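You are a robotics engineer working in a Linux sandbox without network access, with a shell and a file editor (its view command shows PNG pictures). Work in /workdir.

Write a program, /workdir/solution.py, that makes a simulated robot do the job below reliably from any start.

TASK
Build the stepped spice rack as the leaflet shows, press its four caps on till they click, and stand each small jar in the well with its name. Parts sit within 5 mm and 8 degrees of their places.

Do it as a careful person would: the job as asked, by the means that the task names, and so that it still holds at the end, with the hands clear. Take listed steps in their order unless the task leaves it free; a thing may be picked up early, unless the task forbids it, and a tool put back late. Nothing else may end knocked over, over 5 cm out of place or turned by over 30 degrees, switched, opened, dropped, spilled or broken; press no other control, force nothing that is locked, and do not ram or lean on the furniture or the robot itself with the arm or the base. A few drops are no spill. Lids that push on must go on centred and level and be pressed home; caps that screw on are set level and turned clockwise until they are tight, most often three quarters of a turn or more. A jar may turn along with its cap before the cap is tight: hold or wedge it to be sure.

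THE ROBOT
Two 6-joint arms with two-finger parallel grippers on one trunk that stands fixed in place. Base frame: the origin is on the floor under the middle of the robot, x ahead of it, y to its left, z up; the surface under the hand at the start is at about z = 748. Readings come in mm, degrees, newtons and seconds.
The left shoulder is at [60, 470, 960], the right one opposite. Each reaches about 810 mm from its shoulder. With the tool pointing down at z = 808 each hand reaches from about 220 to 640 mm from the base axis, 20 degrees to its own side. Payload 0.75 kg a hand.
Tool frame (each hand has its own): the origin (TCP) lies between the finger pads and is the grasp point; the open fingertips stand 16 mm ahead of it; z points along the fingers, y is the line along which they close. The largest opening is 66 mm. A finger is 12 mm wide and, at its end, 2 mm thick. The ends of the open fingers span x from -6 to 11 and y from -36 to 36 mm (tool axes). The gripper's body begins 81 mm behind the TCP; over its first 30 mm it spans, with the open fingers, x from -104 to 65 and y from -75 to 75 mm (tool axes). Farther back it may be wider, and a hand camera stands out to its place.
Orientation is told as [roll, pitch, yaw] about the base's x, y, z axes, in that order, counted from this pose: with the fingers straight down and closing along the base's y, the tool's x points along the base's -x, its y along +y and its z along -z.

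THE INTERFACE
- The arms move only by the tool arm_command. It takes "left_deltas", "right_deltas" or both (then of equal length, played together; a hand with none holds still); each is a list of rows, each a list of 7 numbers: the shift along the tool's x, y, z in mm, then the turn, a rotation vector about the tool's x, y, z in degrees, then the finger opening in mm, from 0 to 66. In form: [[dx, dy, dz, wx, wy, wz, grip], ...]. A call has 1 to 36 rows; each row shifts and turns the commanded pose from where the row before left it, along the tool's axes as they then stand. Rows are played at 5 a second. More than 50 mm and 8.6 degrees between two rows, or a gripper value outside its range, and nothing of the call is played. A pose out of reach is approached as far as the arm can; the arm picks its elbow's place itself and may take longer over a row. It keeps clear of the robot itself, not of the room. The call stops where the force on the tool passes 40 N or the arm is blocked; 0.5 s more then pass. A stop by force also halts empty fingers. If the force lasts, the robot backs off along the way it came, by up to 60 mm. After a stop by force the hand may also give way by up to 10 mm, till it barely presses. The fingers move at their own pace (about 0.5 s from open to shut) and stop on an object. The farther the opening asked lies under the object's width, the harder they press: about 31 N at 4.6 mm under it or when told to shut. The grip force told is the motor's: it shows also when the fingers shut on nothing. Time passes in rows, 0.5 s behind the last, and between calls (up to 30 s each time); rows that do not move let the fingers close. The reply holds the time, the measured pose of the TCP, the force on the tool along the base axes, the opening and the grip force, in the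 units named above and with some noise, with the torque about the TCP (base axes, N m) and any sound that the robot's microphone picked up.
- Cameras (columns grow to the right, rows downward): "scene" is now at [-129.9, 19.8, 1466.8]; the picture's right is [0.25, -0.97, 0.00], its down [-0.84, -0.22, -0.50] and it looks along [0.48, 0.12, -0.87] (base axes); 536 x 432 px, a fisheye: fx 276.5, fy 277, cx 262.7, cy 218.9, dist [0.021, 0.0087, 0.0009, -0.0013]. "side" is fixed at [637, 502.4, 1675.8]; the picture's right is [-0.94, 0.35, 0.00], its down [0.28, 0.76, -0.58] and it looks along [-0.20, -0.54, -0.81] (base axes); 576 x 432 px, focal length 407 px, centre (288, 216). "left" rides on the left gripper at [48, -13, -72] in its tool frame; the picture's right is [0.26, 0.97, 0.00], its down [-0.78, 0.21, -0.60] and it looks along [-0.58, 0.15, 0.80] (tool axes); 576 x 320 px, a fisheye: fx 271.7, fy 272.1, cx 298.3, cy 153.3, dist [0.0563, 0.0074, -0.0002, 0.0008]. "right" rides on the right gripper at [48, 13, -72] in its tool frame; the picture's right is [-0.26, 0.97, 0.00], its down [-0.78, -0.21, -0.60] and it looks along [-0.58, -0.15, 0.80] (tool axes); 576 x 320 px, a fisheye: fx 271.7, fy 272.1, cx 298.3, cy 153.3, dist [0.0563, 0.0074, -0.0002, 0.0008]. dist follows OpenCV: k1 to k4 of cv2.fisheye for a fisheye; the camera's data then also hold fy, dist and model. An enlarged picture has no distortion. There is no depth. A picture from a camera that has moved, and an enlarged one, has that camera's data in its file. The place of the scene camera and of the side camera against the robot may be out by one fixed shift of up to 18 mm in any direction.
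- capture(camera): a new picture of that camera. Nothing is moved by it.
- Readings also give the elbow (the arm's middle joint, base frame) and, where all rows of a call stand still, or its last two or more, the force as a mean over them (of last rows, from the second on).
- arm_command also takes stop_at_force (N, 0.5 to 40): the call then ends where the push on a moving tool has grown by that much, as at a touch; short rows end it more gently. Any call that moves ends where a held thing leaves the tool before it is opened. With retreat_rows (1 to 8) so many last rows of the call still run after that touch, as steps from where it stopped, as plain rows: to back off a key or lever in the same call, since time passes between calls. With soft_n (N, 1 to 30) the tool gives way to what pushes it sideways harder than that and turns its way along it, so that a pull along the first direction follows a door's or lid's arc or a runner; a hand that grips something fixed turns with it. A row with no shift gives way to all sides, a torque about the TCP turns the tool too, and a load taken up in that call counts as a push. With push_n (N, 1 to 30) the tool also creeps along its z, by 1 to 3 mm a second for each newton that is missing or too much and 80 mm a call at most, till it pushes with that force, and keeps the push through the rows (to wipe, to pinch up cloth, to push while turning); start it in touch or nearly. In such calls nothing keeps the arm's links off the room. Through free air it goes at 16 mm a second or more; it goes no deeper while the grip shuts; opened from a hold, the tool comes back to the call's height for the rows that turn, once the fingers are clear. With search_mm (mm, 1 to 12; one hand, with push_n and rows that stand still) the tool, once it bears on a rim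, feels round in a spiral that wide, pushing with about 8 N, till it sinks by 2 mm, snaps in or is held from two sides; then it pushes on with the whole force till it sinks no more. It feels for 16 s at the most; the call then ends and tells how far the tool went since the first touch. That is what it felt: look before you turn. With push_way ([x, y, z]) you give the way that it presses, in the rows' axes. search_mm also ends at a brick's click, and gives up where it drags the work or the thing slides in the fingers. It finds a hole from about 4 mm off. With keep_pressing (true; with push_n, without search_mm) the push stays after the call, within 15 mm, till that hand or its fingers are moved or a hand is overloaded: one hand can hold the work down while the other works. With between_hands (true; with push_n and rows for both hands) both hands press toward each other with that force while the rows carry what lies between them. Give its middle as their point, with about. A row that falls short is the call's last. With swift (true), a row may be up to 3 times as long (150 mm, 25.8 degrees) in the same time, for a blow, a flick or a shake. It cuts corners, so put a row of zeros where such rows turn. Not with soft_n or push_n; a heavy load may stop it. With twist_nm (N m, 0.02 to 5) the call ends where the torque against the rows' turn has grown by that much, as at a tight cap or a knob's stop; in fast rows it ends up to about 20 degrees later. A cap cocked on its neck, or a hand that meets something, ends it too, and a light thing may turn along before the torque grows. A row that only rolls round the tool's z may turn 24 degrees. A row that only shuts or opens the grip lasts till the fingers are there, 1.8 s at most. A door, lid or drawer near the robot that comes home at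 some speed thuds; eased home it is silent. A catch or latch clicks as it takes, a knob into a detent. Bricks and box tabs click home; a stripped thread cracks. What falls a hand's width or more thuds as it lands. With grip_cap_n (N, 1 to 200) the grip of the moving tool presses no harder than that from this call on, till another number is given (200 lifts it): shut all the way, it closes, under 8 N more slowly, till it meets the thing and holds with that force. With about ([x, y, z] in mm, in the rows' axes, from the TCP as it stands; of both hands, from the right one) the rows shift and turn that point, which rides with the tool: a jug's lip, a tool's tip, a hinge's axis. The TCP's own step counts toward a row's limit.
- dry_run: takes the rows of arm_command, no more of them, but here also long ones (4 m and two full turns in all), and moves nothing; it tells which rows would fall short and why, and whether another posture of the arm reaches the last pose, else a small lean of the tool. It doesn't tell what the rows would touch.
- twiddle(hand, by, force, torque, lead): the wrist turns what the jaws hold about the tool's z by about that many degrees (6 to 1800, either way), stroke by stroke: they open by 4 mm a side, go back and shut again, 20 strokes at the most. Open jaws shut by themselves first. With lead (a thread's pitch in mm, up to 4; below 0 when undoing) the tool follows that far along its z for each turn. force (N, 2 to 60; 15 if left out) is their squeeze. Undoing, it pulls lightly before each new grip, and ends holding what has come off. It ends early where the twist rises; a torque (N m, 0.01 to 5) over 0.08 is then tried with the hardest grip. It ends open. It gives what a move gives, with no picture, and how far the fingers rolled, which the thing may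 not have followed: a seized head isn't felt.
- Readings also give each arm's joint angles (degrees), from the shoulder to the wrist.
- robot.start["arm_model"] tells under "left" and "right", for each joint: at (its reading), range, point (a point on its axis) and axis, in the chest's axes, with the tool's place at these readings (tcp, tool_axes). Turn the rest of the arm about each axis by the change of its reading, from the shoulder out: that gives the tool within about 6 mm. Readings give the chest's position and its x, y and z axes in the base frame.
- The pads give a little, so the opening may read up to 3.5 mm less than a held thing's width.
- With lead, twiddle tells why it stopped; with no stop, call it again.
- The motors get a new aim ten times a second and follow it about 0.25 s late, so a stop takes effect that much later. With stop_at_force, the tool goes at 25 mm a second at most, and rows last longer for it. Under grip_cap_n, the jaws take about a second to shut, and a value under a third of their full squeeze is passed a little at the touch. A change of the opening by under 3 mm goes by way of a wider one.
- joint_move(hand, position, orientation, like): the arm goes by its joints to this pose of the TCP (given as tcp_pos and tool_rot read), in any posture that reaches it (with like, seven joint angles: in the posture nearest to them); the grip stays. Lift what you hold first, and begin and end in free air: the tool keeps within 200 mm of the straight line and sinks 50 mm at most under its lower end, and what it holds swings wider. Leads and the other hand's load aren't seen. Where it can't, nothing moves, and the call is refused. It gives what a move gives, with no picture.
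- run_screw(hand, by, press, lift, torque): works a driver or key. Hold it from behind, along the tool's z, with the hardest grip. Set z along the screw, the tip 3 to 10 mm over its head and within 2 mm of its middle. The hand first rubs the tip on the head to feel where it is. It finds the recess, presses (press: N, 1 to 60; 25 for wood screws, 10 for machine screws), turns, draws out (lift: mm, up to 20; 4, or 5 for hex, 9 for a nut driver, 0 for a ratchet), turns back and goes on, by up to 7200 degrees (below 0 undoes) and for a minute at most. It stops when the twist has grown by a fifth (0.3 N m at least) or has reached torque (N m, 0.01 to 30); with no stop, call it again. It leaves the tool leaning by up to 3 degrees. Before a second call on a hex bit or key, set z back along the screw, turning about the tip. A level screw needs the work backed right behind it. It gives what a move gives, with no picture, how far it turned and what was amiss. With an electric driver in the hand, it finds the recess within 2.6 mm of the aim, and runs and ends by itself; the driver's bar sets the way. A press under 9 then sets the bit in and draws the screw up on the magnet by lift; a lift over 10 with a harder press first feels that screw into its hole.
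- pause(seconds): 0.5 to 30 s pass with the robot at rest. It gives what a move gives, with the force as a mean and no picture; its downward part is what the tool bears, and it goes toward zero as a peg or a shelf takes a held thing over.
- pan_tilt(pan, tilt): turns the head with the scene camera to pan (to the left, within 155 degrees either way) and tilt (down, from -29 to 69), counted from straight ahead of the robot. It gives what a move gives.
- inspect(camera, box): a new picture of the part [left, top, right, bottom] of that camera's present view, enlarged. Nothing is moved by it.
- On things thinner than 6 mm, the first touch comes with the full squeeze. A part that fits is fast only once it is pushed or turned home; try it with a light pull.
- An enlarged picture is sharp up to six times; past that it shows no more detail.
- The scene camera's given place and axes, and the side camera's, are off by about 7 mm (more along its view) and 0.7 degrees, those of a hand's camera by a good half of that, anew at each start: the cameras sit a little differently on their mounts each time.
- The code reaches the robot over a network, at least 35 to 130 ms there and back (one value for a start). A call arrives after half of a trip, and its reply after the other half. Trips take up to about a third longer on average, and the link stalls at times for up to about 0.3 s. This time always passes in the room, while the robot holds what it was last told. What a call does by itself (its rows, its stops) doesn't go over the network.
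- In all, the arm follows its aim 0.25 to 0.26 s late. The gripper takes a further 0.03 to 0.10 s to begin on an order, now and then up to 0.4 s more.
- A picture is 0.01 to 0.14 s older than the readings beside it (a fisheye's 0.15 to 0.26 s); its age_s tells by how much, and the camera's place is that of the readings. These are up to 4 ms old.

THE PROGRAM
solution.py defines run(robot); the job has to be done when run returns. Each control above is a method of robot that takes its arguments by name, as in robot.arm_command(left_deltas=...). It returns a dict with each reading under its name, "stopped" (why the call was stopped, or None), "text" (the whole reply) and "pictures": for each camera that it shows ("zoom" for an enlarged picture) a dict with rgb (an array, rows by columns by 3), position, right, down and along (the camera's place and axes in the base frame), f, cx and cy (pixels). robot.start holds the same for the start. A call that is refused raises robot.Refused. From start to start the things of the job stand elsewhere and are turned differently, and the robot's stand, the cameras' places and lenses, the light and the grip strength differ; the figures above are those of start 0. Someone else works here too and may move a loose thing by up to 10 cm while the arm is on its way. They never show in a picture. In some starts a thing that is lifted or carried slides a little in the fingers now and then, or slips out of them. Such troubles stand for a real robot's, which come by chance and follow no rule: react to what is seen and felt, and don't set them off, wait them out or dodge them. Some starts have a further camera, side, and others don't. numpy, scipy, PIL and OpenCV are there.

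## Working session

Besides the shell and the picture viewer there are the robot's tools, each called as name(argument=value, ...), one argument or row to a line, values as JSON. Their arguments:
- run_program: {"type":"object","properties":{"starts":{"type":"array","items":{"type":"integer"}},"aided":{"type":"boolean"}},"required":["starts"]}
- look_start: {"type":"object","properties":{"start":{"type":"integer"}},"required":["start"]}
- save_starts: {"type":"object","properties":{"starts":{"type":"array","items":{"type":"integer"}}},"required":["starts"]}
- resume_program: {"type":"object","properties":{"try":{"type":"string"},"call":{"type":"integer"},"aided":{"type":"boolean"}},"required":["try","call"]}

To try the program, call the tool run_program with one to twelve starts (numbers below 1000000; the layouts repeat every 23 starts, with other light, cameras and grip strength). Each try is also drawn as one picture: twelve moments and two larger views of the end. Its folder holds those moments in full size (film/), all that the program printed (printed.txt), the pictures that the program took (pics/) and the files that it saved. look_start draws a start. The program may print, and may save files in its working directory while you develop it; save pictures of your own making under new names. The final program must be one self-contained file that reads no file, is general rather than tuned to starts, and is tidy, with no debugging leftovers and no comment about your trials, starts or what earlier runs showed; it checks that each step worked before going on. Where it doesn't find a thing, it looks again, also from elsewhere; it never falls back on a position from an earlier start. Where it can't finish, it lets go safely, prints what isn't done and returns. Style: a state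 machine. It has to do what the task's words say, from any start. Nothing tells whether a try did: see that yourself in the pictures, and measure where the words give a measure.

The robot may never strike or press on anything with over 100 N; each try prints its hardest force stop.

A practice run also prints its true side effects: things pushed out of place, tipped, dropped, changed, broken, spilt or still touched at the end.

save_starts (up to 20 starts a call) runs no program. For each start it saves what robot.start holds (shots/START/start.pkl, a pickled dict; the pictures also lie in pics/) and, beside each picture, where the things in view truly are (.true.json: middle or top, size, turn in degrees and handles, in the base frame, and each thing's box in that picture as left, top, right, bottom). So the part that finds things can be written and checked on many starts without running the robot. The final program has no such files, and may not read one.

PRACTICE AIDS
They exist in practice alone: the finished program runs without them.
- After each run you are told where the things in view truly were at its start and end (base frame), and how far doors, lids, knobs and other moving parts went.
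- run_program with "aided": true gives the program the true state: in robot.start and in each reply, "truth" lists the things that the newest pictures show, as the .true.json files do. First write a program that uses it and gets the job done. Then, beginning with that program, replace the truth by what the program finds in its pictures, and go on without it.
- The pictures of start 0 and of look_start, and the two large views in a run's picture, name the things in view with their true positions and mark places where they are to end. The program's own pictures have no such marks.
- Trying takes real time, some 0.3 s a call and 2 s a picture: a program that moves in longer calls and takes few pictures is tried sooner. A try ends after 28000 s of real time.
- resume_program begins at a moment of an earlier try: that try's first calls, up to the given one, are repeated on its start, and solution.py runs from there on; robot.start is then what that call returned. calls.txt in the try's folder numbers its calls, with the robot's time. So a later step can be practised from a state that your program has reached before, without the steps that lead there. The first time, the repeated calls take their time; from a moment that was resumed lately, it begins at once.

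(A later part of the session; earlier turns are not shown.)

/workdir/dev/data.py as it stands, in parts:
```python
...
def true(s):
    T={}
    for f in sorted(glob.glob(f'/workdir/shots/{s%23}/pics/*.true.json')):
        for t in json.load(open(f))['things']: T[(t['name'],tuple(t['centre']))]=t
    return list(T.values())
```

```bash
cd /workdir; cat dev/parts/p40_fitting.py dev/parts/p45_gripper.py
```

```text
# ----------------------------------------------------------------------------------------------
# Pictures, and the fitting of known outlines to the edges in them
# ----------------------------------------------------------------------------------------------

class View:
    """One picture with its lens; frame is the camera's pose (x right, y down, z ahead)."""

    def __init__(self, picture, frame=None):
        self.rgb = np.ascontiguousarray(picture["rgb"][:, :, :3])
        self.height, self.width = self.rgb.shape[:2]
        self.focal = np.array([picture["f"], picture.get("fy", picture["f"])], float)
        self.centre = np.array([picture["cx"], picture["cy"]], float)
        self.fisheye = picture["dist"] if picture.get("model") == "fisheye" else None
        if self.fisheye is None:
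            self.centre -= 0.5
        axes = np.array([picture["right"], picture["down"], picture["along"]], float).T
        left, _, right = np.linalg.svd(axes)
        self.told = pose(picture["position"], left @ right)
        self.frame = self.told if frame is None else frame
        self.tone = cv2.GaussianBlur(np.log(self.rgb.astype(np.float32) + 24.0), (0, 0), 0.7)
        self.screens = []

    @property
    def position(self):
        return self.frame[:3, 3]

    def project(self, points):
        local = (np.asarray(points, float) - self.position) @ self.frame[:3, :3]
        if self.fisheye is None:
            flat = local[..., :2] / np.maximum(local[..., 2:], 1e-3)
        else:
            radius = np.maximum(np.linalg.norm(local[..., :2], axis=-1, keepdims=True), 1e-9)
            angle = np.arctan2(radius, local[..., 2:])
            bent = angle * np.polyval([*self.fisheye[::-1], 1.0], angle**2)
            flat = local[..., :2] * bent / radius
        return flat * self.focal + self.centre

    def rays(self, pixels):
        """World directions through pixels of an enlarged picture."""
        flat = (np.asarray(pixels, float) - self.centre) / self.focal
        return unit(np.concatenate([flat, np.ones_like(flat[..., :1])], -1) @ self.frame[:3, :3].T)

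    def on_level(self, pixels, z):
        rays = self.rays(pixels)
        return self.position + rays * (z - self.position[2]) / rays[..., 2:]

    def inside(self, pixels, border=3.0):
        return ((pixels[..., 0] > border) & (pixels[..., 0] < self.width - 1 - border)
                & (pixels[..., 1] > border) & (pixels[..., 1] < self.height - 1 - border))

    def sees(self, points, bodies, margin=-0.25):
        """Which points are in the picture and hidden by no body."""
        seen = self.inside(self.project(points))
        for body, grown in [(b, margin) for b in bodies] + self.screens:
            if seen.any():
                into = inverse(body.frame)
                seen[seen] = ~body.shape.blocks(place(into, self.position),
                                                place(into, points[seen]), grown)
        return seen

    def sample(self, image, pixels):
        grid = np.asarray(pixels, np.float32)
        flat = grid.reshape(-1, grid.shape[-2], 2) if grid.ndim > 2 else grid[None]
        values = cv2.remap(image, flat, None, cv2.INTER_LINEAR, borderMode=cv2.BORDER_REPLICATE)
        return values.reshape(grid.shape[:-1] + image.shape[2:])


def spread(shift=0.0, turn=0.0):
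    """Six standard deviations as a matrix that maps unit normal numbers to a twist."""
    return np.diag(np.r_[np.broadcast_to(shift, 3), np.broadcast_to(turn, 3)].astype(float))


def own_spread(frame, shift=0.0, turn=0.0):
    """As spread, along the frame's own axes."""
    return np.kron(np.eye(2), frame[:3, :3]) @ spread(shift, turn)


class Unknown:
    """One rigid displacement to be found, shared by some bodies or views."""

    def __init__(self, members, scatter, centre=None):
        self.members = members if isinstance(members, list) else [members]
        self.scatter = scatter[:, np.abs(scatter).max(axis=0) > 0.0]
        self.centre = self.members[0].position.copy() if centre is None else np.array(centre)
        self.twist = np.zeros(6)
        self.covariance = self.scatter @ self.scatter.T


class Fit:
    """Moves bodies and cameras until the bodies' outlines lie on edges in the pictures."""

    PITCH = 14.0
    EDGE_CONTRAST = 0.03
    EDGE_NOISE = 0.6

    def __init__(self, views, bodies, unknowns, screens=()):
        self.views, self.bodies, self.unknowns = views, bodies, unknowns
        self.screens = list(bodies) + list(screens)
        self.origin = {m: m.frame for u in unknowns for m in u.members}
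        stops = np.cumsum([0] + [u.scatter.shape[1] for u in unknowns])
        self.slots = [slice(a, b) for a, b in zip(stops, stops[1:])]
        self.state = np.zeros(stops[-1])
        self.covariance = np.eye(stops[-1])
        self.owner, self.matched = np.zeros(0, int), np.zeros(0, bool)
        self.random = np.random.default_rng(0)

    def apply(self, state):
        self.state = state
        for member, frame in self.origin.items():
            member.frame = frame
        for unknown, slot in zip(self.unknowns, self.slots):
            unknown.twist = unknown.scatter @ state[slot]
            for member in unknown.members:
                member.frame = nudged(member.frame, unknown.twist, unknown.centre)

    def probes(self, view):
        """Visible outline pieces: pixel, half length, normal, slope by state, and body."""
        points, halves, owner = [], [], []
        for index, body in enumerate(self.bodies):
            eye = place(inverse(body.frame), view.position)
            local, half = body.shape.outline(eye, view.focal[0], self.PITCH)
            points.append(place(body.frame, local))
            halves.append(half @ body.frame[:3, :3].T)
            owner.append(np.full(len(local), index))
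        points, halves, owner = np.vstack(points), np.vstack(halves), np.concatenate(owner)
        keep = view.inside(view.project(points))
        points, halves, owner = points[keep], halves[keep], owner[keep]
        ends = np.vstack([points - halves, points + halves])
        keep = view.sees(ends, self.screens).reshape(2, -1).all(axis=0)
        points, halves, owner = points[keep], halves[keep], owner[keep]
        pixels = view.project(points)
        along = view.project(points + halves) - pixels
        normal = unit(along[:, ::-1] * (1.0, -1.0))
        gain = np.stack([((view.project(points + step) - pixels) * normal).sum(axis=1) * 100.0
                         for step in np.eye(3) * 0.01], axis=1)
        slope = np.zeros((len(points), len(self.state)))
        for unknown, slot in zip(self.unknowns, self.slots):
            share = np.array([b in unknown.members for b in self.bodies], float)[owner]
            share -= view in unknown.members
            lever = np.radians(np.cross(points - unknown.centre - unknown.twist[:3], gain))
            slope[:, slot] = share[:, None] * (np.c_[gain, lever] @ unknown.scatter)
        keep = np.linalg.norm(along, axis=1) > 0.7
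        return pixels[keep], along[keep], normal[keep], slope[keep], owner[keep]

    def measure(self, reach=None):
        """Edge strength across every visible piece of outline, up to reach pixels away."""
        found = [(view, *self.probes(view)) for view in self.views]
        slope = np.vstack([f[4] for f in found])
        self.owner = np.concatenate([f[5] for f in found])
        self.matched = np.zeros(len(slope), bool)
        if len(slope) < 6:
            return None, None
        if reach is None:
            reach = int(np.clip(2.8 * np.percentile(np.linalg.norm(slope, axis=1), 85), 6, 110))
        across = np.arange(-reach - 1.0, reach + 2.0)[None, None, :, None]
        lengthwise = np.linspace(-1.0, 1.0, 7)[None, :, None, None]
        strengths = []
        for view, pixels, along, normal, _, _ in found:
            if len(pixels):
                grid = (pixels[:, None, None] + lengthwise * along[:, None, None]
                        + across * normal[:, None, None])
                profile = view.sample(view.tone, grid).mean(axis=1)
                step = np.sqrt((((profile[:, 2:] - profile[:, :-2]) / 2) ** 2).mean(axis=2))
                strengths.append(step * view.inside(grid[:, 3, 1:-1], 1.0))
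        return slope, np.vstack(strengths)

    def peaks(self, strength):
        """Merit of each local maximum of edge strength (else zero) and its exact offset."""
        before, here, after = strength[:, :-2], strength[:, 1:-1], strength[:, 2:]
        sharp = here - 0.7 * cv2.blur(strength, (9, 1))[:, 1:-1]
        merit = np.where((here >= before) & (here > after) & (sharp > 0.002),
                         sharp / (np.abs(sharp) + self.EDGE_CONTRAST / 3), 0.0)
        shift = 0.5 * (before - after) / np.minimum(before - 2 * here + after, -1e-9)
        middle = (merit.shape[1] - 1) // 2
        return merit, np.arange(-middle, middle + 1) + np.clip(shift, -0.5, 0.5)

    def search(self, starts):
        """Wide search: many trial displacements, each drawn onto ever nearer edges."""
        slope, strength = self.measure()
        if slope is None:
            return
        merit, offset = self.peaks(strength)
        rows, middle = np.arange(len(slope)), (merit.shape[1] - 1) // 2
        gap = np.arange(-middle, middle + 1)[:, None] - np.arange(-middle, middle + 1)
        trials = np.vstack([np.zeros((1, len(self.state))),
                            self.random.normal(0.0, 1.1, (starts, len(self.state))) - self.state])
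        first = min(max(middle / 6.0, 1.5), 9.0)
        for width, survivors in zip(np.geomspace(first, 1.0, 5), (120, 60, 30, 12, 1)):
            bell = np.exp(-0.5 * (gap / width) ** 2)
            mass = merit**2 @ bell
            pull = (merit**2 * offset) @ bell / np.maximum(mass, 1e-9)
            value = mass / (0.35 + mass)
            for refine in range(4):
                moved = trials @ slope.T
                at = np.clip(np.rint(moved).astype(int) + middle, 0, 2 * middle)
                weight = value[rows, at] * (np.abs(moved) <= middle)
                score = weight.sum(axis=1) - 0.5 * ((trials + self.state) ** 2).sum(axis=1)
                keep = np.argsort(-score)[:survivors if refine == 3 else 200]
                trials, moved, at, weight = trials[keep], moved[keep], at[keep], weight[keep]
                if refine < 3:
                    weight = weight / width**2
                    normal = np.einsum("tp,pi,pj->tij", weight, slope, slope, optimize=True)
                    push = (weight * (pull[rows, at] - moved)) @ slope - trials - self.state
                    normal += np.eye(len(self.state))
                    trials = trials + 1.5 * np.linalg.solve(normal, push[..., None])[..., 0]
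        self.apply(self.state + trials[0])

    def polish(self, widths):
        """Weighted least squares on the nearest edges."""
        slope, strength = self.measure(6)
        if slope is None:
            return
        merit, offset = self.peaks(strength)
        rows, change = np.arange(len(slope)), np.zeros(len(self.state))
        for width in widths:
            miss = offset - (slope @ change)[:, None]
            worth = merit * np.exp(-0.5 * (miss / width) ** 2)
            best = worth.argmax(axis=1)
            miss, weight = miss[rows, best], worth[rows, best] / self.EDGE_NOISE**2
            normal = (slope.T * weight) @ slope + np.eye(len(change))
            change += np.linalg.solve(normal, slope.T @ (weight * miss) - self.state - change)
        self.matched = (np.abs(miss) < 1.2) & (merit[rows, best] > 0.3)
        self.covariance = np.linalg.inv(normal)
        self.apply(self.state + change)

    def run(self, starts=1500):
        if starts:
            self.search(starts)
        self.polish((2.5, 2.0, 1.5, 1.2))
        self.polish((1.2, 1.0, 0.9))
        for unknown, slot in zip(self.unknowns, self.slots):
            unknown.covariance = unknown.scatter @ self.covariance[slot, slot] @ unknown.scatter.T
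        return self

    def undo(self):
        self.apply(np.zeros(len(self.state)))

    def support(self, body=None):
        """The share of the visible outline that lies on edges, and how many pieces do."""
        chosen = self.matched if body is None else self.matched[
            self.owner == self.bodies.index(body)]
        return (float(chosen.mean()) if len(chosen) else 0.0), int(chosen.sum())


# ----------------------------------------------------------------------------------------------
# The gripper's form, in tool axes
# ----------------------------------------------------------------------------------------------

FULL_OPENING = 66.0
FINGERTIP = 16.5
FINGER_SECTIONS = np.array([  # depth behind the tip, x from, x to, y from, y to
    (0.0, -1.0, 10.5, 0.0, 2.0), (16.0, -6.5, 13.0, 0.0, 8.2), (45.0, -17.0, 18.0, 0.0, 20.0),
    (64.0, -25.0, 30.0, 0.0, 27.0), (92.0, -25.0, 30.0, 0.0, 27.0)])
HAND_BOXES = (((-36, -75, -112), (30, 75, -77)), ((28, -32, -100), (66, 32, -67)),
              ((-114, -25, -140), (-60, 25, -86)), ((-62, -25, -130), (-30, 25, -90)),
              ((-40, -40, -240), (40, 40, -112)))


def finger_points(opening, depths, across=2):
    """Points around both fingers at these depths behind the tips: (finger, depth, point, xyz)."""
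    depths = np.asarray(depths, float)
    x0, x1, y0, y1 = (np.interp(depths, FINGER_SECTIONS[:, 0], column)
                      for column in FINGER_SECTIONS.T[1:])
    points = np.array([[np.c_[x, side * (opening / 2 + y), FINGERTIP - depths]
                        for x in np.linspace(x0, x1, across) for y in (y0, y1)]
                       for side in (1, -1)])
    return points.transpose(0, 2, 1, 3)


def box_points(low, high, pitch):
    """Points about pitch apart on the faces of a box."""
    ticks = [np.linspace(a, b, math.ceil((b - a) / pitch) + 1) for a, b in zip(low, high)]
    grid = np.stack(np.meshgrid(*ticks), axis=-1).reshape(-1, 3)
    return grid[((grid == low) | (grid == high)).any(axis=1)]


def gripper_shape(opening, boxes):
    shape = Shape()
    for finger in finger_points(opening, FINGER_SECTIONS[:, 0]):
        for near, far in zip(finger, finger[1:]):
            shape.hull(np.vstack([near, far]))
    for low, high in boxes:
        shape.box(low, high, outlined=False)
    return shape
```

```bash
cd /workdir; cat dev/parts/p50_arm.py dev/parts/p60_world.py; cat dev/exp.py dev/viz.py dev/data.py dev/t15.py dev/lib.py dev/mont.py
```

```text
# ----------------------------------------------------------------------------------------------
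# Arms: calibration against what the hand camera sees, and moves that allow for sag and friction
# ----------------------------------------------------------------------------------------------

class Bumped(Exception):
    """A move was stopped before its end."""


class Calibration:
    """Maps an arm's joint readings to where its tool and its camera truly are."""

    JOINTS, BASE, SAG, MOUNT = slice(0, 6), slice(6, 12), slice(12, 18), slice(18, 24)
    PRIOR = np.array([1.2, 2.0, 2.0, 2.5, 2.5, 2.5, 10.0, 10.0, 4.0, 0.3, 0.3, 0.5,
                      1e-3, 0.06, 0.1, 0.6, 0.6, 1e-3, 3.5, 3.5, 3.5, 0.45, 0.45, 0.45])
    NOISE = np.diag(np.array([0.45, 0.45, 0.45, 0.12, 0.12, 0.12]) ** 2)

    def __init__(self, linkage, mount):
        self.linkage, self.mount = linkage, mount
        self.values = np.zeros(len(self.PRIOR))
        self.covariance = np.diag(self.PRIOR**2)
        self.sightings = []
        self.local = np.zeros(6)

    def offsets(self, q):
        return self.values[self.JOINTS] + self.values[self.SAG] * self.linkage.weight(q)

    def modelled(self, q):
        return nudged(self.linkage.forward(q + self.offsets(q)), self.values[self.BASE],
                      self.linkage.shoulder)

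    def tool(self, q):
        return nudged(self.modelled(q), self.local)

    def camera(self, tool):
        return tool @ nudged(self.mount, self.values[self.MOUNT])

    def rough_joints(self, tools):
        """Joint angles for many poses at once, without the small terms."""
        base = nudged(np.eye(4), self.values[self.BASE], self.linkage.shoulder)
        return self.linkage.solve(inverse(base) @ tools) - self.values[self.JOINTS]

    def joints(self, tool):
        """The readings at which the tool is at this pose; NaN if it is out of reach."""
        q = self.rough_joints(nudged(tool, -self.local))
        return q - self.values[self.SAG] * self.linkage.weight(q)

    def slope(self, q):
        """The camera's modelled pose, and its twist for a unit of each value."""
        tool = self.modelled(q)
        camera = self.camera(tool)
        joints = self.linkage.jacobian(q + self.offsets(q), camera[:3, 3])
        base = np.eye(6)
        base[:3, 3:] = np.radians(np.cross(np.eye(3), camera[:3, 3] - self.linkage.shoulder)).T
        return camera, np.hstack([joints, base, joints * self.linkage.weight(q),
                                  np.kron(np.eye(2), tool[:3, :3])])

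    def doubt(self, q):
        """Covariance of the camera's pose at these readings."""
        slope = self.slope(q)[1]
        return slope @ self.covariance @ slope.T + 2.0 * self.NOISE

    def learn(self, q, camera, information):
        """Adds a measured camera pose and fits all values anew."""
        weight = np.linalg.inv(np.linalg.inv(information + 1e-6 * np.eye(6)) + self.NOISE)
        self.sightings.append((q, camera, weight))
        del self.sightings[12:-24]
        for _ in range(2):
            normal, push = np.diag(self.PRIOR**-2), -self.values / self.PRIOR**2
            for readings, seen, weight in self.sightings:
                expected, slope = self.slope(readings)
                miss = twist_between(expected, seen)
                if len(self.sightings) > 4:
                    weight = weight / math.sqrt(1.0 + miss @ weight @ miss / 20.0)
                normal += slope.T @ weight @ slope
                push += slope.T @ weight @ miss
            self.covariance = np.linalg.inv(normal)
            self.values = self.values + self.covariance @ push
        tool = camera @ inverse(self.camera(np.eye(4)))
        self.local = twist_between(self.modelled(q), tool)


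class Arm:
    """One arm with its gripper. Poses are true ones, in the frame of the head camera's survey."""

    GIVE = np.array([0.14, 0.14, 0.13, 0.55, 0.45, 0.55])
    FRICTION = np.array([0.12, 0.10, 0.33, 0.12, 0.12, 0.12])
    LOADED_FRICTION = np.array([0.0, 0.09, 0.0, 0.0, 0.0, 0.0])
    ROWS_PER_CALL = 36

    def __init__(self, robot, hand):
        self.robot, self.hand = robot, hand
        self.side = 1.0 if hand == "left" else -1.0
        shoulder = np.add(robot.start["arm_model"][hand]["point"][1], robot.start["chest position"])
        self.linkage = Linkage(shoulder, hand == "left")
        self.read(robot.start)
        self.aim = self.reading
        self.opening = FULL_OPENING
        self.bias = np.zeros((2, 6))
        self.held, self.grasp = None, None
        told = View(robot.start["pictures"][hand]).told
        self.calibration = Calibration(self.linkage, inverse(self.reading) @ told)

    def read(self, reply):
        turn = Rotation.from_euler("xyz", reply[self.hand + "_tool_rot"], degrees=True)
        self.reading = pose(reply[self.hand + "_tcp_pos"], turn.as_matrix() @ FINGERS_DOWN)
        self.q = self.linkage.solve(self.reading)
        self.width = reply[self.hand + "_width"]
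        self.force = np.array(reply[self.hand + "_wrist_force"])
        self.reply = reply

    @property
    def tool(self):
        return self.calibration.tool(self.q)

    def screens(self):
        """The arm as bodies that hide things from other cameras, each with a margin."""
        points = self.linkage.chain(self.q)[1]
        found = [(Body(gripper_shape(self.width, HAND_BOXES), self.tool), 3.0)]
        for start, end in zip(points[1:3], points[2:4]):
            axes = Rotation.align_vectors(end - start, UP)[0].as_matrix()
            link = Shape().drum(0, 0, 45.0, -40.0, length(end - start) + 40.0)
            found.append((Body(link, pose(start, axes)), 10.0))
        return found

    def lead(self, q, way):
        """How far the command must run ahead of joints that move this way."""
        weight = self.linkage.weight(q)
        friction = self.FRICTION + self.LOADED_FRICTION * np.abs(weight)
        return np.sign(way) * friction - self.GIVE * weight + self.bias[(way > 0) * 1, range(6)]

    def swing(self, q):
        """A free move by the joints; afterwards the commanded pose is known exactly."""
        aim = self.linkage.forward(q + self.lead(q, q - self.q))
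        angles = Rotation.from_matrix(aim[:3, :3] @ FINGERS_DOWN).as_euler("xyz", degrees=True)
        self.read(self.robot.joint_move(hand=self.hand, position=aim[:3, 3].tolist(),
                                        orientation=angles.tolist(),
                                        like=np.insert(q, 2, 0.0).tolist()))
        self.aim = aim

    def play(self, aims, **options):
        """Sends commanded poses as rows, split where a step is too long."""
        rows = []
        for aim in aims:
            twist = twist_between(self.aim, aim)
            count = math.ceil(max(length(twist[:3]) / 49.0, length(twist[3:]) / 8.4, 1e-6))
            for stop in [nudged(self.aim, twist * k / count) for k in range(1, count)] + [aim]:
                step = inverse(self.aim) @ stop
                rows.append([*step[:3, 3].tolist(), *rotation_vector(step[:3, :3]).tolist(),
                             float(self.opening)])
                self.aim = stop
        for first in range(0, len(rows), self.ROWS_PER_CALL):
            deltas = {self.hand + "_deltas": rows[first:first + self.ROWS_PER_CALL]}
            self.read(self.robot.arm_command(**deltas, **options))
            if self.reply["stopped"]:
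                self.aim = self.reading
                raise Bumped(self.reply["stopped"])

    def follow(self, path, push=None, **options):
        """Moves through joint readings, a row each. A push (N, world axes) grows along the way."""
        q, lead, aims = self.q, self.linkage.solve(self.aim) - self.q, []
        pushes = np.zeros((len(path), 3)) if push is None else np.broadcast_to(push, (len(path), 3))
        for target, force in zip(path, pushes):
            way = target - q
            share = np.clip(np.abs(way) / 0.08, 0.0, 1.0)
            lead = lead + share * (self.lead(target, way) - lead)
            torque = np.degrees(force @ self.linkage.jacobian(target)[:3]) / 1000.0
            aims.append(self.linkage.forward(target + lead + self.GIVE * torque))
            q = target
        self.play(aims, **options)
        miss = self.linkage.solve(self.aim) - self.q - self.lead(self.q, way)
        if push is None and np.abs(miss).max() < 1.5:
            self.bias[(way > 0) * 1, range(6)] += 0.2 * miss * (np.abs(way) > 0.08)

    def path(self, start, end, stride):
        """Joint readings along the straight line between two tool poses, easing in at its end."""
        twist = twist_between(start, end)
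        rows = max(length(twist[:3]) / stride, length(twist[3:]) / 6.0, 1e-6)
        shares = list(np.arange(1, math.ceil(rows) + 1) / math.ceil(rows))
        if rows > 0.5:
            shares.insert(-1, 1.0 - 0.2 / math.ceil(rows))
        return [self.calibration.joints(nudged(start, twist * share)) for share in shares]

    def move(self, tool, stride=20.0, **options):
        """A straight move, at about stride millimetres a row."""
        self.follow(self.path(self.tool, tool, stride), **options)

    def grip(self, opening, rows=1, **options):
        self.opening = opening
        self.play([self.aim] * rows, **options)


# ----------------------------------------------------------------------------------------------
# What is known of the bench, kept up to date by looking
# ----------------------------------------------------------------------------------------------

BENCH = ((230.0, -640.0, 748.0), (820.0, 680.0, 830.0))


class Head:
    """The scene camera, which stays turned to the bench."""

    def __init__(self, robot):
        self.robot = robot
        robot.pan_tilt(pan=0.0, tilt=48.0)
        self.wide = View(robot.capture(camera="scene")["pictures"]["scene"])
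        self.correction = np.eye(4)

    def zoom(self, point, radius):
        view = View(enlarge(self.robot, "scene", self.wide, point, radius))
        view.frame = self.correction @ view.told
        return view

    def tiles(self, columns=5, rows=2):
        """Enlarged pictures that together cover the bench."""
        pixels = self.wide.project(box_points(*BENCH, 150.0))
        low, high = pixels.min(axis=0), pixels.max(axis=0)
        half = 0.55 * max((high - low) / (columns, rows))
        views = []
        for v in np.linspace(low[1] + half, high[1] - half, rows):
            for u in np.linspace(low[0] + half, high[0] - half, columns):
                views.append(View(enlarge_box(self.robot, "scene", self.wide, (u, v), half)))
                views[-1].frame = self.correction @ views[-1].told
        return views


def enlarge_box(robot, camera, wide, centre, half):
    """An enlarged picture of a square that lies within the camera's view."""
    half = int(np.clip(half, wide.width / 12.0, wide.height / 2.0))
    centre = np.clip(np.round(centre).astype(int), half, np.array([wide.width, wide.height]) - half)
    box = [*(centre - half).tolist(), *(centre + half).tolist()]
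    return robot.inspect(camera=camera, box=box)["pictures"]["zoom"]


def enlarge(robot, camera, wide, point, radius):
    """An enlarged picture of a square within the camera's view, around a ball."""
    half = radius * wide.focal[0] / length(point - wide.position)
    return enlarge_box(robot, camera, wide, wide.project(point), half)


class World:
    def __init__(self, robot):
        self.robot = robot
        self.arms = [Arm(robot, hand) for hand in HANDS]
        self.head = Head(robot)
        self.parts = []
        self.plinth = None

    def rack(self):
        return [part for part in self.parts if part.mounted]

    def head_view(self, point, radius):
        view = self.head.zoom(point, radius)
        view.screens = [screen for arm in self.arms for screen in arm.screens()]
        return view

    def hand_view(self, arm):
        """A picture of the hand camera at its calibrated pose."""
        calibration = arm.calibration
        view = View(self.robot.capture(camera=arm.hand)["pictures"][arm.hand])
        arm.q = arm.linkage.solve(view.told @ inverse(calibration.mount))
        view.frame = calibration.camera(arm.tool)
        unsure = math.sqrt(calibration.covariance.diagonal()[calibration.MOUNT][:3].max())
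        view.screens = [(Body(gripper_shape(arm.width, HAND_BOXES[:1]), arm.tool), 0.7 + unsure)]
        if arm.held:
            arm.held.frame = arm.tool @ inverse(arm.grasp)
        return view

    def look(self, arm, sought=(), shift=(1, 1, 0.5), turn=(0.3, 0.3, 0.5), slip=1.0, head=None):
        """Measures the camera, the held part and the sought parts together."""
        view = self.hand_view(arm)
        views = [view] + ([self.head_view(*head)] if head else [])
        prior = arm.calibration.doubt(arm.q)
        held = [arm.held] if arm.held else []
        camera = Unknown([view] + held, np.linalg.cholesky(prior))
        unknowns = [camera]
        if held:
            scatter = own_spread(arm.tool, np.multiply((1.5, 0.6, 1.5), slip),
                                 np.multiply((0.8, 2.0, 0.8), slip))
            unknowns.append(Unknown(held, scatter, arm.tool[:3, 3]))
        if sought:
            unknowns.append(Unknown(list(sought), sought[0].scatter(shift, turn)))
        near = [p for p in self.parts if length(p.middle - view.position) < 520.0]
        wide = np.trace(prior[:3, :3]) > 25.0
        fit = Fit(views, near, unknowns).run(6000 if wide else 600)
        share, count = fit.support()
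        fit.good = share > 0.55 and count > 25
        if not fit.good:
            fit.undo()
            return fit
        information = np.linalg.inv(camera.covariance) - np.linalg.inv(prior)
        arm.calibration.learn(arm.q, view.frame, information)
        if held:
            arm.grasp = inverse(arm.held.frame) @ arm.tool
        return fit

    def calibrate(self, arm, spots, count=8):
        """Looks at known parts from the poses that teach most about the arm."""
        options = []
        for spot in spots:
            for heading in range(-180, 180, 30):
                for tilt in (-25, 0, 25):
                    axes = tool_axes(heading, tilt)
                    q = arm.calibration.joints(pose(spot - 190.0 * axes[:, 2] + 50.0 * axes[:, 0], axes))
                    if comfortable(q):
                        options.append(q)
        for _ in range(count):
            def gain(q):
                doubt = arm.calibration.doubt(q)
                return np.linalg.slogdet(doubt)[1] - 0.004 * np.abs(q - arm.q).max()
            q = options.pop(int(np.argmax([gain(q) for q in options])))
            rows = math.ceil(np.abs(q - arm.q).max() / 6.0)
            arm.follow(np.linspace(arm.q, q, rows + 1)[1:])
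            yield self.look(arm)


def comfortable(q):
    low = np.array([-120.0, -60.0, 24.0, -150.0, 14.0, -165.0])
    high = np.array([150.0, 66.0, 150.0, 150.0, 118.0, 165.0])
    return ((q > low) & (q < high)).all(axis=-1)


"""dev helpers for aided experiments"""
from viz import *
import time
def truth(r):
    t=r['truth']; return t['things'] if isinstance(t,dict) else t
def aided_world(robot):
    W=World(robot)
    for a in W.arms:
        a.swing(a.linkage.solve(pose((150,720*a.side,1100),tool_axes(60*a.side))))
    for t in truth(robot.capture(camera='scene')):
        n=t['name'];x,y,z=t['centre']
        if t['tilt']: continue
        k=[k for k in('plinth','side','shelf','rail','jar') if k in n][0]
        P=Part(k,flat_pose(x,y,z-35 if k=='jar' else 760,t['yaw']+90),n); W.parts.append(P)
        if k=='plinth': W.plinth=P; P.mounted=True
        if k=='side': W.parts.append(Part('holder',P.frame))
    V=[W.head_view(W.plinth.position+(-60,y,0),230) for y in (300,0,-300)]
    U=Unknown(V,spread(12,.7)); f=Fit(V,W.parts,[U]).run(3000)
    Us=[Unknown(p,p.scatter((.5,.5,0),(0,0,.4))) for p in W.parts]; f=Fit(V,W.parts,[Unknown(V,spread(2,.2))]+Us).run(0); show(f,'head')
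    W.head.correction=V[0].frame@inverse(V[0].told); W.head.wide.frame=W.head.correction@W.head.wide.told
    return W
N=[0]
def show(fit,tag=''):
    N[0]+=1; cv2.imwrite('fit%03d.jpg'%N[0],np.hstack([np.pad(i,((0,576-len(i)),(0,0),(0,0))) for i in [draw(v,fit.bodies) for v in fit.views]]))
    print('%d %s sup %.2f %d'%(N[0],tag,*fit.support()),*[u.twist for u in fit.unknowns[:3]],file=LOG,flush=True)
LOG=open('log.txt','w')
def log(*a): print(*a,file=LOG,flush=True)
def go(arm,T):
    q=arm.calibration.joints(T); assert comfortable(q),q
    arm.follow(np.linspace(arm.q,q,math.ceil(np.abs(q-arm.q).max()/4.0)+1)[1:])
def rel(A,B):
    D=inverse(A)@B; return np.r_[D[:3,3],rotation_vector(D[:3,:3])]
def park(a):
    q=a.linkage.solve(pose((150,720*a.side,1100),tool_axes(60*a.side))); a.follow(np.linspace(a.q,q,math.ceil(np.abs(q-a.q).max()/5.0)+1)[1:])
CUR=[None,0]
class Proxy:
    def __getattr__(s,k):
        if k.startswith('__'): raise AttributeError(k)
        v=getattr(CUR[0],k)
        if k in('start','Refused'): return v
        def f(*a,**kw): CUR[1]+=1; return v(*a,**kw)
        return f
def attach(robot): CUR[0]=robot; return Proxy()
def save(X,tag): pickle.dump((X,CUR[1]),open('ckpt_%s.pkl'%tag,'wb')); log('CHECKPOINT',tag,CUR[1])
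def load(path):
    X,CUR[1]=pickle.load(open('/workdir/runs/'+path,'rb')); return X
from raw import *
from mont import mont
np.set_printoptions(linewidth=200,suppress=True,precision=2)
def draw(view,bodies,screens=(),scale=1,crop=None,col=(0,255,0)):
    im=cv2.resize(view.rgb[:,:,::-1],None,fx=scale,fy=scale,interpolation=cv2.INTER_CUBIC).copy()
    if bodies:
        F=Fit([view],bodies,[Unknown(view,spread(1,1))],screens)
        px,al,no,sl,ow=F.probes(view)
        for p,a in zip(px,al):
            A=((p-a*.6+.5)*scale-.5)*16;B=((p+a*.6+.5)*scale-.5)*16
            cv2.line(im,tuple(A.round().astype(int)),tuple(B.round().astype(int)),col,1,cv2.LINE_AA,4)
    if crop is not None: im=im[crop[1]*scale:crop[3]*scale,crop[0]*scale:crop[2]*scale]
    return im
def ortho(view,origin,ex,ey,rx,ry,res=0.25,grid=10):
    xs=np.arange(rx[0],rx[1],res);ys=np.arange(ry[1],ry[0],-res)
    P=np.array(origin)+xs[None,:,None]*np.array(ex)+ys[:,None,None]*np.array(ey)
    im=view.sample(view.rgb,view.project(P))[:,:,::-1].copy()
    for x in range(int(np.ceil(rx[0]/grid))*grid,int(rx[1]),grid):
        u=int(round((x-rx[0])/res))
        for y in range(int(np.ceil(ry[0]/grid))*grid,int(ry[1]),grid):
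            v=int(round((ry[1]-y)/res)); cv2.drawMarker(im,(u,v),(0,255,0),0,5,1)
        if x%(2*grid)==0: cv2.putText(im,str(x),(u-8,12),0,.4,(0,0,255),1)
    for y in range(int(np.ceil(ry[0]/grid))*grid,int(ry[1]),grid):
        cv2.putText(im,str(y),(0,int((ry[1]-y)/res)+4),0,.4,(0,0,255),1)
    return im
def pics(L,kind,h): return [e for e in L if e['kind']==kind and e['h']==h]
def pic(e): return list(e['r']['pictures'].values())[0]
from viz import *
import json,glob
def tiles(s):
    wide,V,arms=pickle.load(open('/workdir/data/tiles%d.pkl'%s,'rb'))
    for v in V+[wide]: v.tone=cv2.GaussianBlur(np.log(v.rgb.astype(np.float32)+24.0),(0,0),0.7)
    return wide,V
def true(s):
    T={}
    for f in sorted(glob.glob(f'/workdir/shots/{s%23}/pics/*.true.json')):
        for t in json.load(open(f))['things']: T[(t['name'],tuple(t['centre']))]=t
    return list(T.values())
from data import *
import sys
out=[]
for s in map(int,sys.argv[1:]):
    wide,V=tiles(s)
    xs=np.arange(1150,220,-1.25);ys=np.arange(750,-750,-1.25)
    P=np.stack(np.broadcast_arrays(xs[:,None],ys[None],760.),-1)
    im=wide.sample(wide.rgb,wide.project(P))//2; best=np.zeros(im.shape[:2])
    for v in V:
        px=v.project(P); m=np.minimum(px,v.width-1-px).min(-1); k=m>best
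        im[k]=v.sample(v.rgb,px)[k]; best[k]=m[k]
    out.append(im[:,:,::-1]); print(V[0].focal)
cv2.imwrite('/workdir/v/a.jpg',np.vstack(out))
"""dev: all parts in one namespace"""
import glob as _g, os as _o
for _f in sorted(_g.glob('/workdir/dev/parts/p*.py')):
    exec(compile(open(_f).read(), _f, 'exec'), globals())
import sys,cv2,numpy as np
def mont(files,cols,out,scale=1.0,label=True):
    ims=[cv2.imread(f) if isinstance(f,str) else f for f in files]
    ims=[cv2.resize(i,None,fx=scale,fy=scale,interpolation=cv2.INTER_CUBIC if scale>1 else cv2.INTER_AREA) for i in ims]
    h=max(i.shape[0] for i in ims);w=max(i.shape[1] for i in ims)
    rows=(len(ims)+cols-1)//cols
    M=np.zeros((rows*h,cols*w,3),np.uint8)
    for k,i in enumerate(ims):
        if label and isinstance(files[k],str):
            t=files[k].split('/'); t=t[-1][:-4]+(' '+t[-3][-10:] if len(t)>2 else '')
            cv2.putText(i,t,(2,12),0,0.45,(0,0,0),3);cv2.putText(i,t,(2,12),0,0.45,(0,255,255),1)
        M[k//cols*h:k//cols*h+i.shape[0],k%cols*w:k%cols*w+i.shape[1]]=i
    cv2.imwrite(out,M)
if __name__=='__main__':
    mont(sys.argv[4:],int(sys.argv[2]),sys.argv[1],float(sys.argv[3]))
```

```bash
cd /workdir/dev; cat lst.py; python3 lst.py; python3 t15.py 0 11; python3 -c "
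from data import *
for t in true(11): print(t)
"
```

```text
import json,glob,pickle,sys
for s in range(23):
    T={}
    for f in sorted(glob.glob(f'shots/{s}/pics/*.true.json')):
        for t in json.load(open(f))['things']:
            T[(t['name'],tuple(t['centre']))]=t
    d=pickle.load(open(f'shots/{s}/start.pkl','rb'))
    print('==',s,list(d['pictures']),d['left_tcp_pos'],d['right_tcp_pos'],d['head pan, tilt'],d['chest position'],d['pictures']['scene']['position'],d['pictures']['scene']['f'], d['pictures']['scene']['rgb'].shape, d['pictures']['left']['f'],d['pictures']['left']['rgb'].shape)
    print('  ','; '.join('%s %d,%d,%d y%d%s'%(t['name'].replace('small ','').replace(' jar','').replace('spice rack ','').replace('stepped ','').replace('notched ',''),*t['centre'],t['yaw'],' T%d'%t['tilt'] if t['tilt'] else '') for k,t in sorted(T.items())))
[1099.4 1099.4]
[1105.6 1105.6]
{'name': 'spice rack plinth', 'centre': [544.0, 90.0, 770.0], 'size': [324.0, 176.0, 20.0], 'yaw': -90.0, 'tilt': 0, 'foot_top_z': [760.0, 780.0], 'box': [242, 152, 355, 253]}
{'name': 'stepped side', 'centre': [380.0, 180.0, 822.0], 'size': [10.0, 150.0, 125.0], 'yaw': 180.0, 'tilt': 0, 'foot_top_z': [760.0, 885.0], 'box': [195, 157, 216, 212]}
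{'name': 'stepped side', 'centre': [379.0, 1.0, 822.0], 'size': [10.0, 150.0, 125.0], 'yaw': 180.0, 'tilt': 0, 'foot_top_z': [760.0, 885.0], 'box': [214, 204, 240, 261]}
{'name': 'small salt jar', 'centre': [362.0, -247.0, 795.0], 'size': [40.0, 40.0, 70.0], 'yaw': 109.0, 'tilt': 0, 'foot_top_z': [760.0, 830.0], 'box': [245, 294, 271, 341]}
{'name': 'small paprika jar', 'centre': [377.0, -389.0, 783.0], 'size': [40.0, 40.0, 70.0], 'yaw': -8.0, 'tilt': 0, 'foot_top_z': [748.0, 818.0], 'box': [287, 366, 317, 418]}
{'name': 'small dill jar', 'centre': [345.0, -146.0, 795.0], 'size': [40.0, 40.0, 70.0], 'yaw': -155.0, 'tilt': 0, 'foot_top_z': [760.0, 830.0], 'box': [217, 258, 243, 300]}
{'name': 'small turmeric jar', 'centre': [696.0, -167.0, 783.0], 'size': [40.0, 40.0, 70.0], 'yaw': -135.0, 'tilt': 0, 'foot_top_z': [748.0, 818.0], 'box': [395, 224, 421, 263]}
{'name': 'small pepper jar', 'centre': [620.0, -150.0, 795.0], 'size': [40.0, 40.0, 70.0], 'yaw': 50.0, 'tilt': 0, 'foot_top_z': [760.0, 830.0], 'box': [357, 223, 382, 262]}
{'name': 'light jar shelf', 'centre': [450.0, 377.0, 767.0], 'size': [312.0, 56.0, 14.0], 'yaw': -170.0, 'tilt': 0, 'foot_top_z': [760.0, 774.0], 'box': [152, 126, 265, 170]}
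{'name': 'small cinnamon jar', 'centre': [408.0, -172.0, 795.0], 'size': [40.0, 40.0, 70.0], 'yaw': 173.0, 'tilt': 0, 'foot_top_z': [760.0, 830.0], 'box': [257, 258, 281, 300]}
{'name': 'small poppy jar', 'centre': [494.0, -388.0, 783.0], 'size': [40.0, 40.0, 70.0], 'yaw': 4.0, 'tilt': 0, 'foot_top_z': [748.0, 818.0], 'box': [358, 341, 390, 391]}
{'name': 'small curry jar', 'centre': [511.0, -289.0, 795.0], 'size': [40.0, 40.0, 70.0], 'yaw': 163.0, 'tilt': 0, 'foot_top_z': [760.0, 830.0], 'box': [339, 287, 368, 334]}
{'name': 'small sumac jar', 'centre': [675.0, -315.0, 783.0], 'size': [40.0, 40.0, 70.0], 'yaw': 45.0, 'tilt': 0, 'foot_top_z': [748.0, 818.0], 'box': [429, 277, 461, 321]}
{'name': 'small rose jar', 'centre': [595.0, -306.0, 795.0], 'size': [40.0, 40.0, 70.0], 'yaw': -8.0, 'tilt': 0, 'foot_top_z': [760.0, 830.0], 'box': [388, 280, 418, 326]}
{'name': 'dark jar shelf', 'centre': [447.0, 536.0, 763.0], 'size': [312.0, 56.0, 14.0], 'yaw': -177.0, 'tilt': 13, 'foot_top_z': [748.0, 779.0], 'box': [141, 114, 219, 137]}
{'name': 'notched rail', 'centre': [486.0, 293.0, 770.0], 'size': [316.0, 10.0, 20.0], 'yaw': 0.0, 'tilt': 0, 'foot_top_z': [760.0, 780.0], 'box': [172, 143, 294, 174]}Traceback (most recent call last):
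  File "/workdir/dev/lst.py", line 7, in <module>
    d=pickle.load(open(f'shots/{s}/start.pkl','rb'))
                  ~~~~^^^^^^^^^^^^^^^^^^^^^^^^^^^^^
FileNotFoundError: [Errno 2] No such file or directory: 'shots/0/start.pkl'
```

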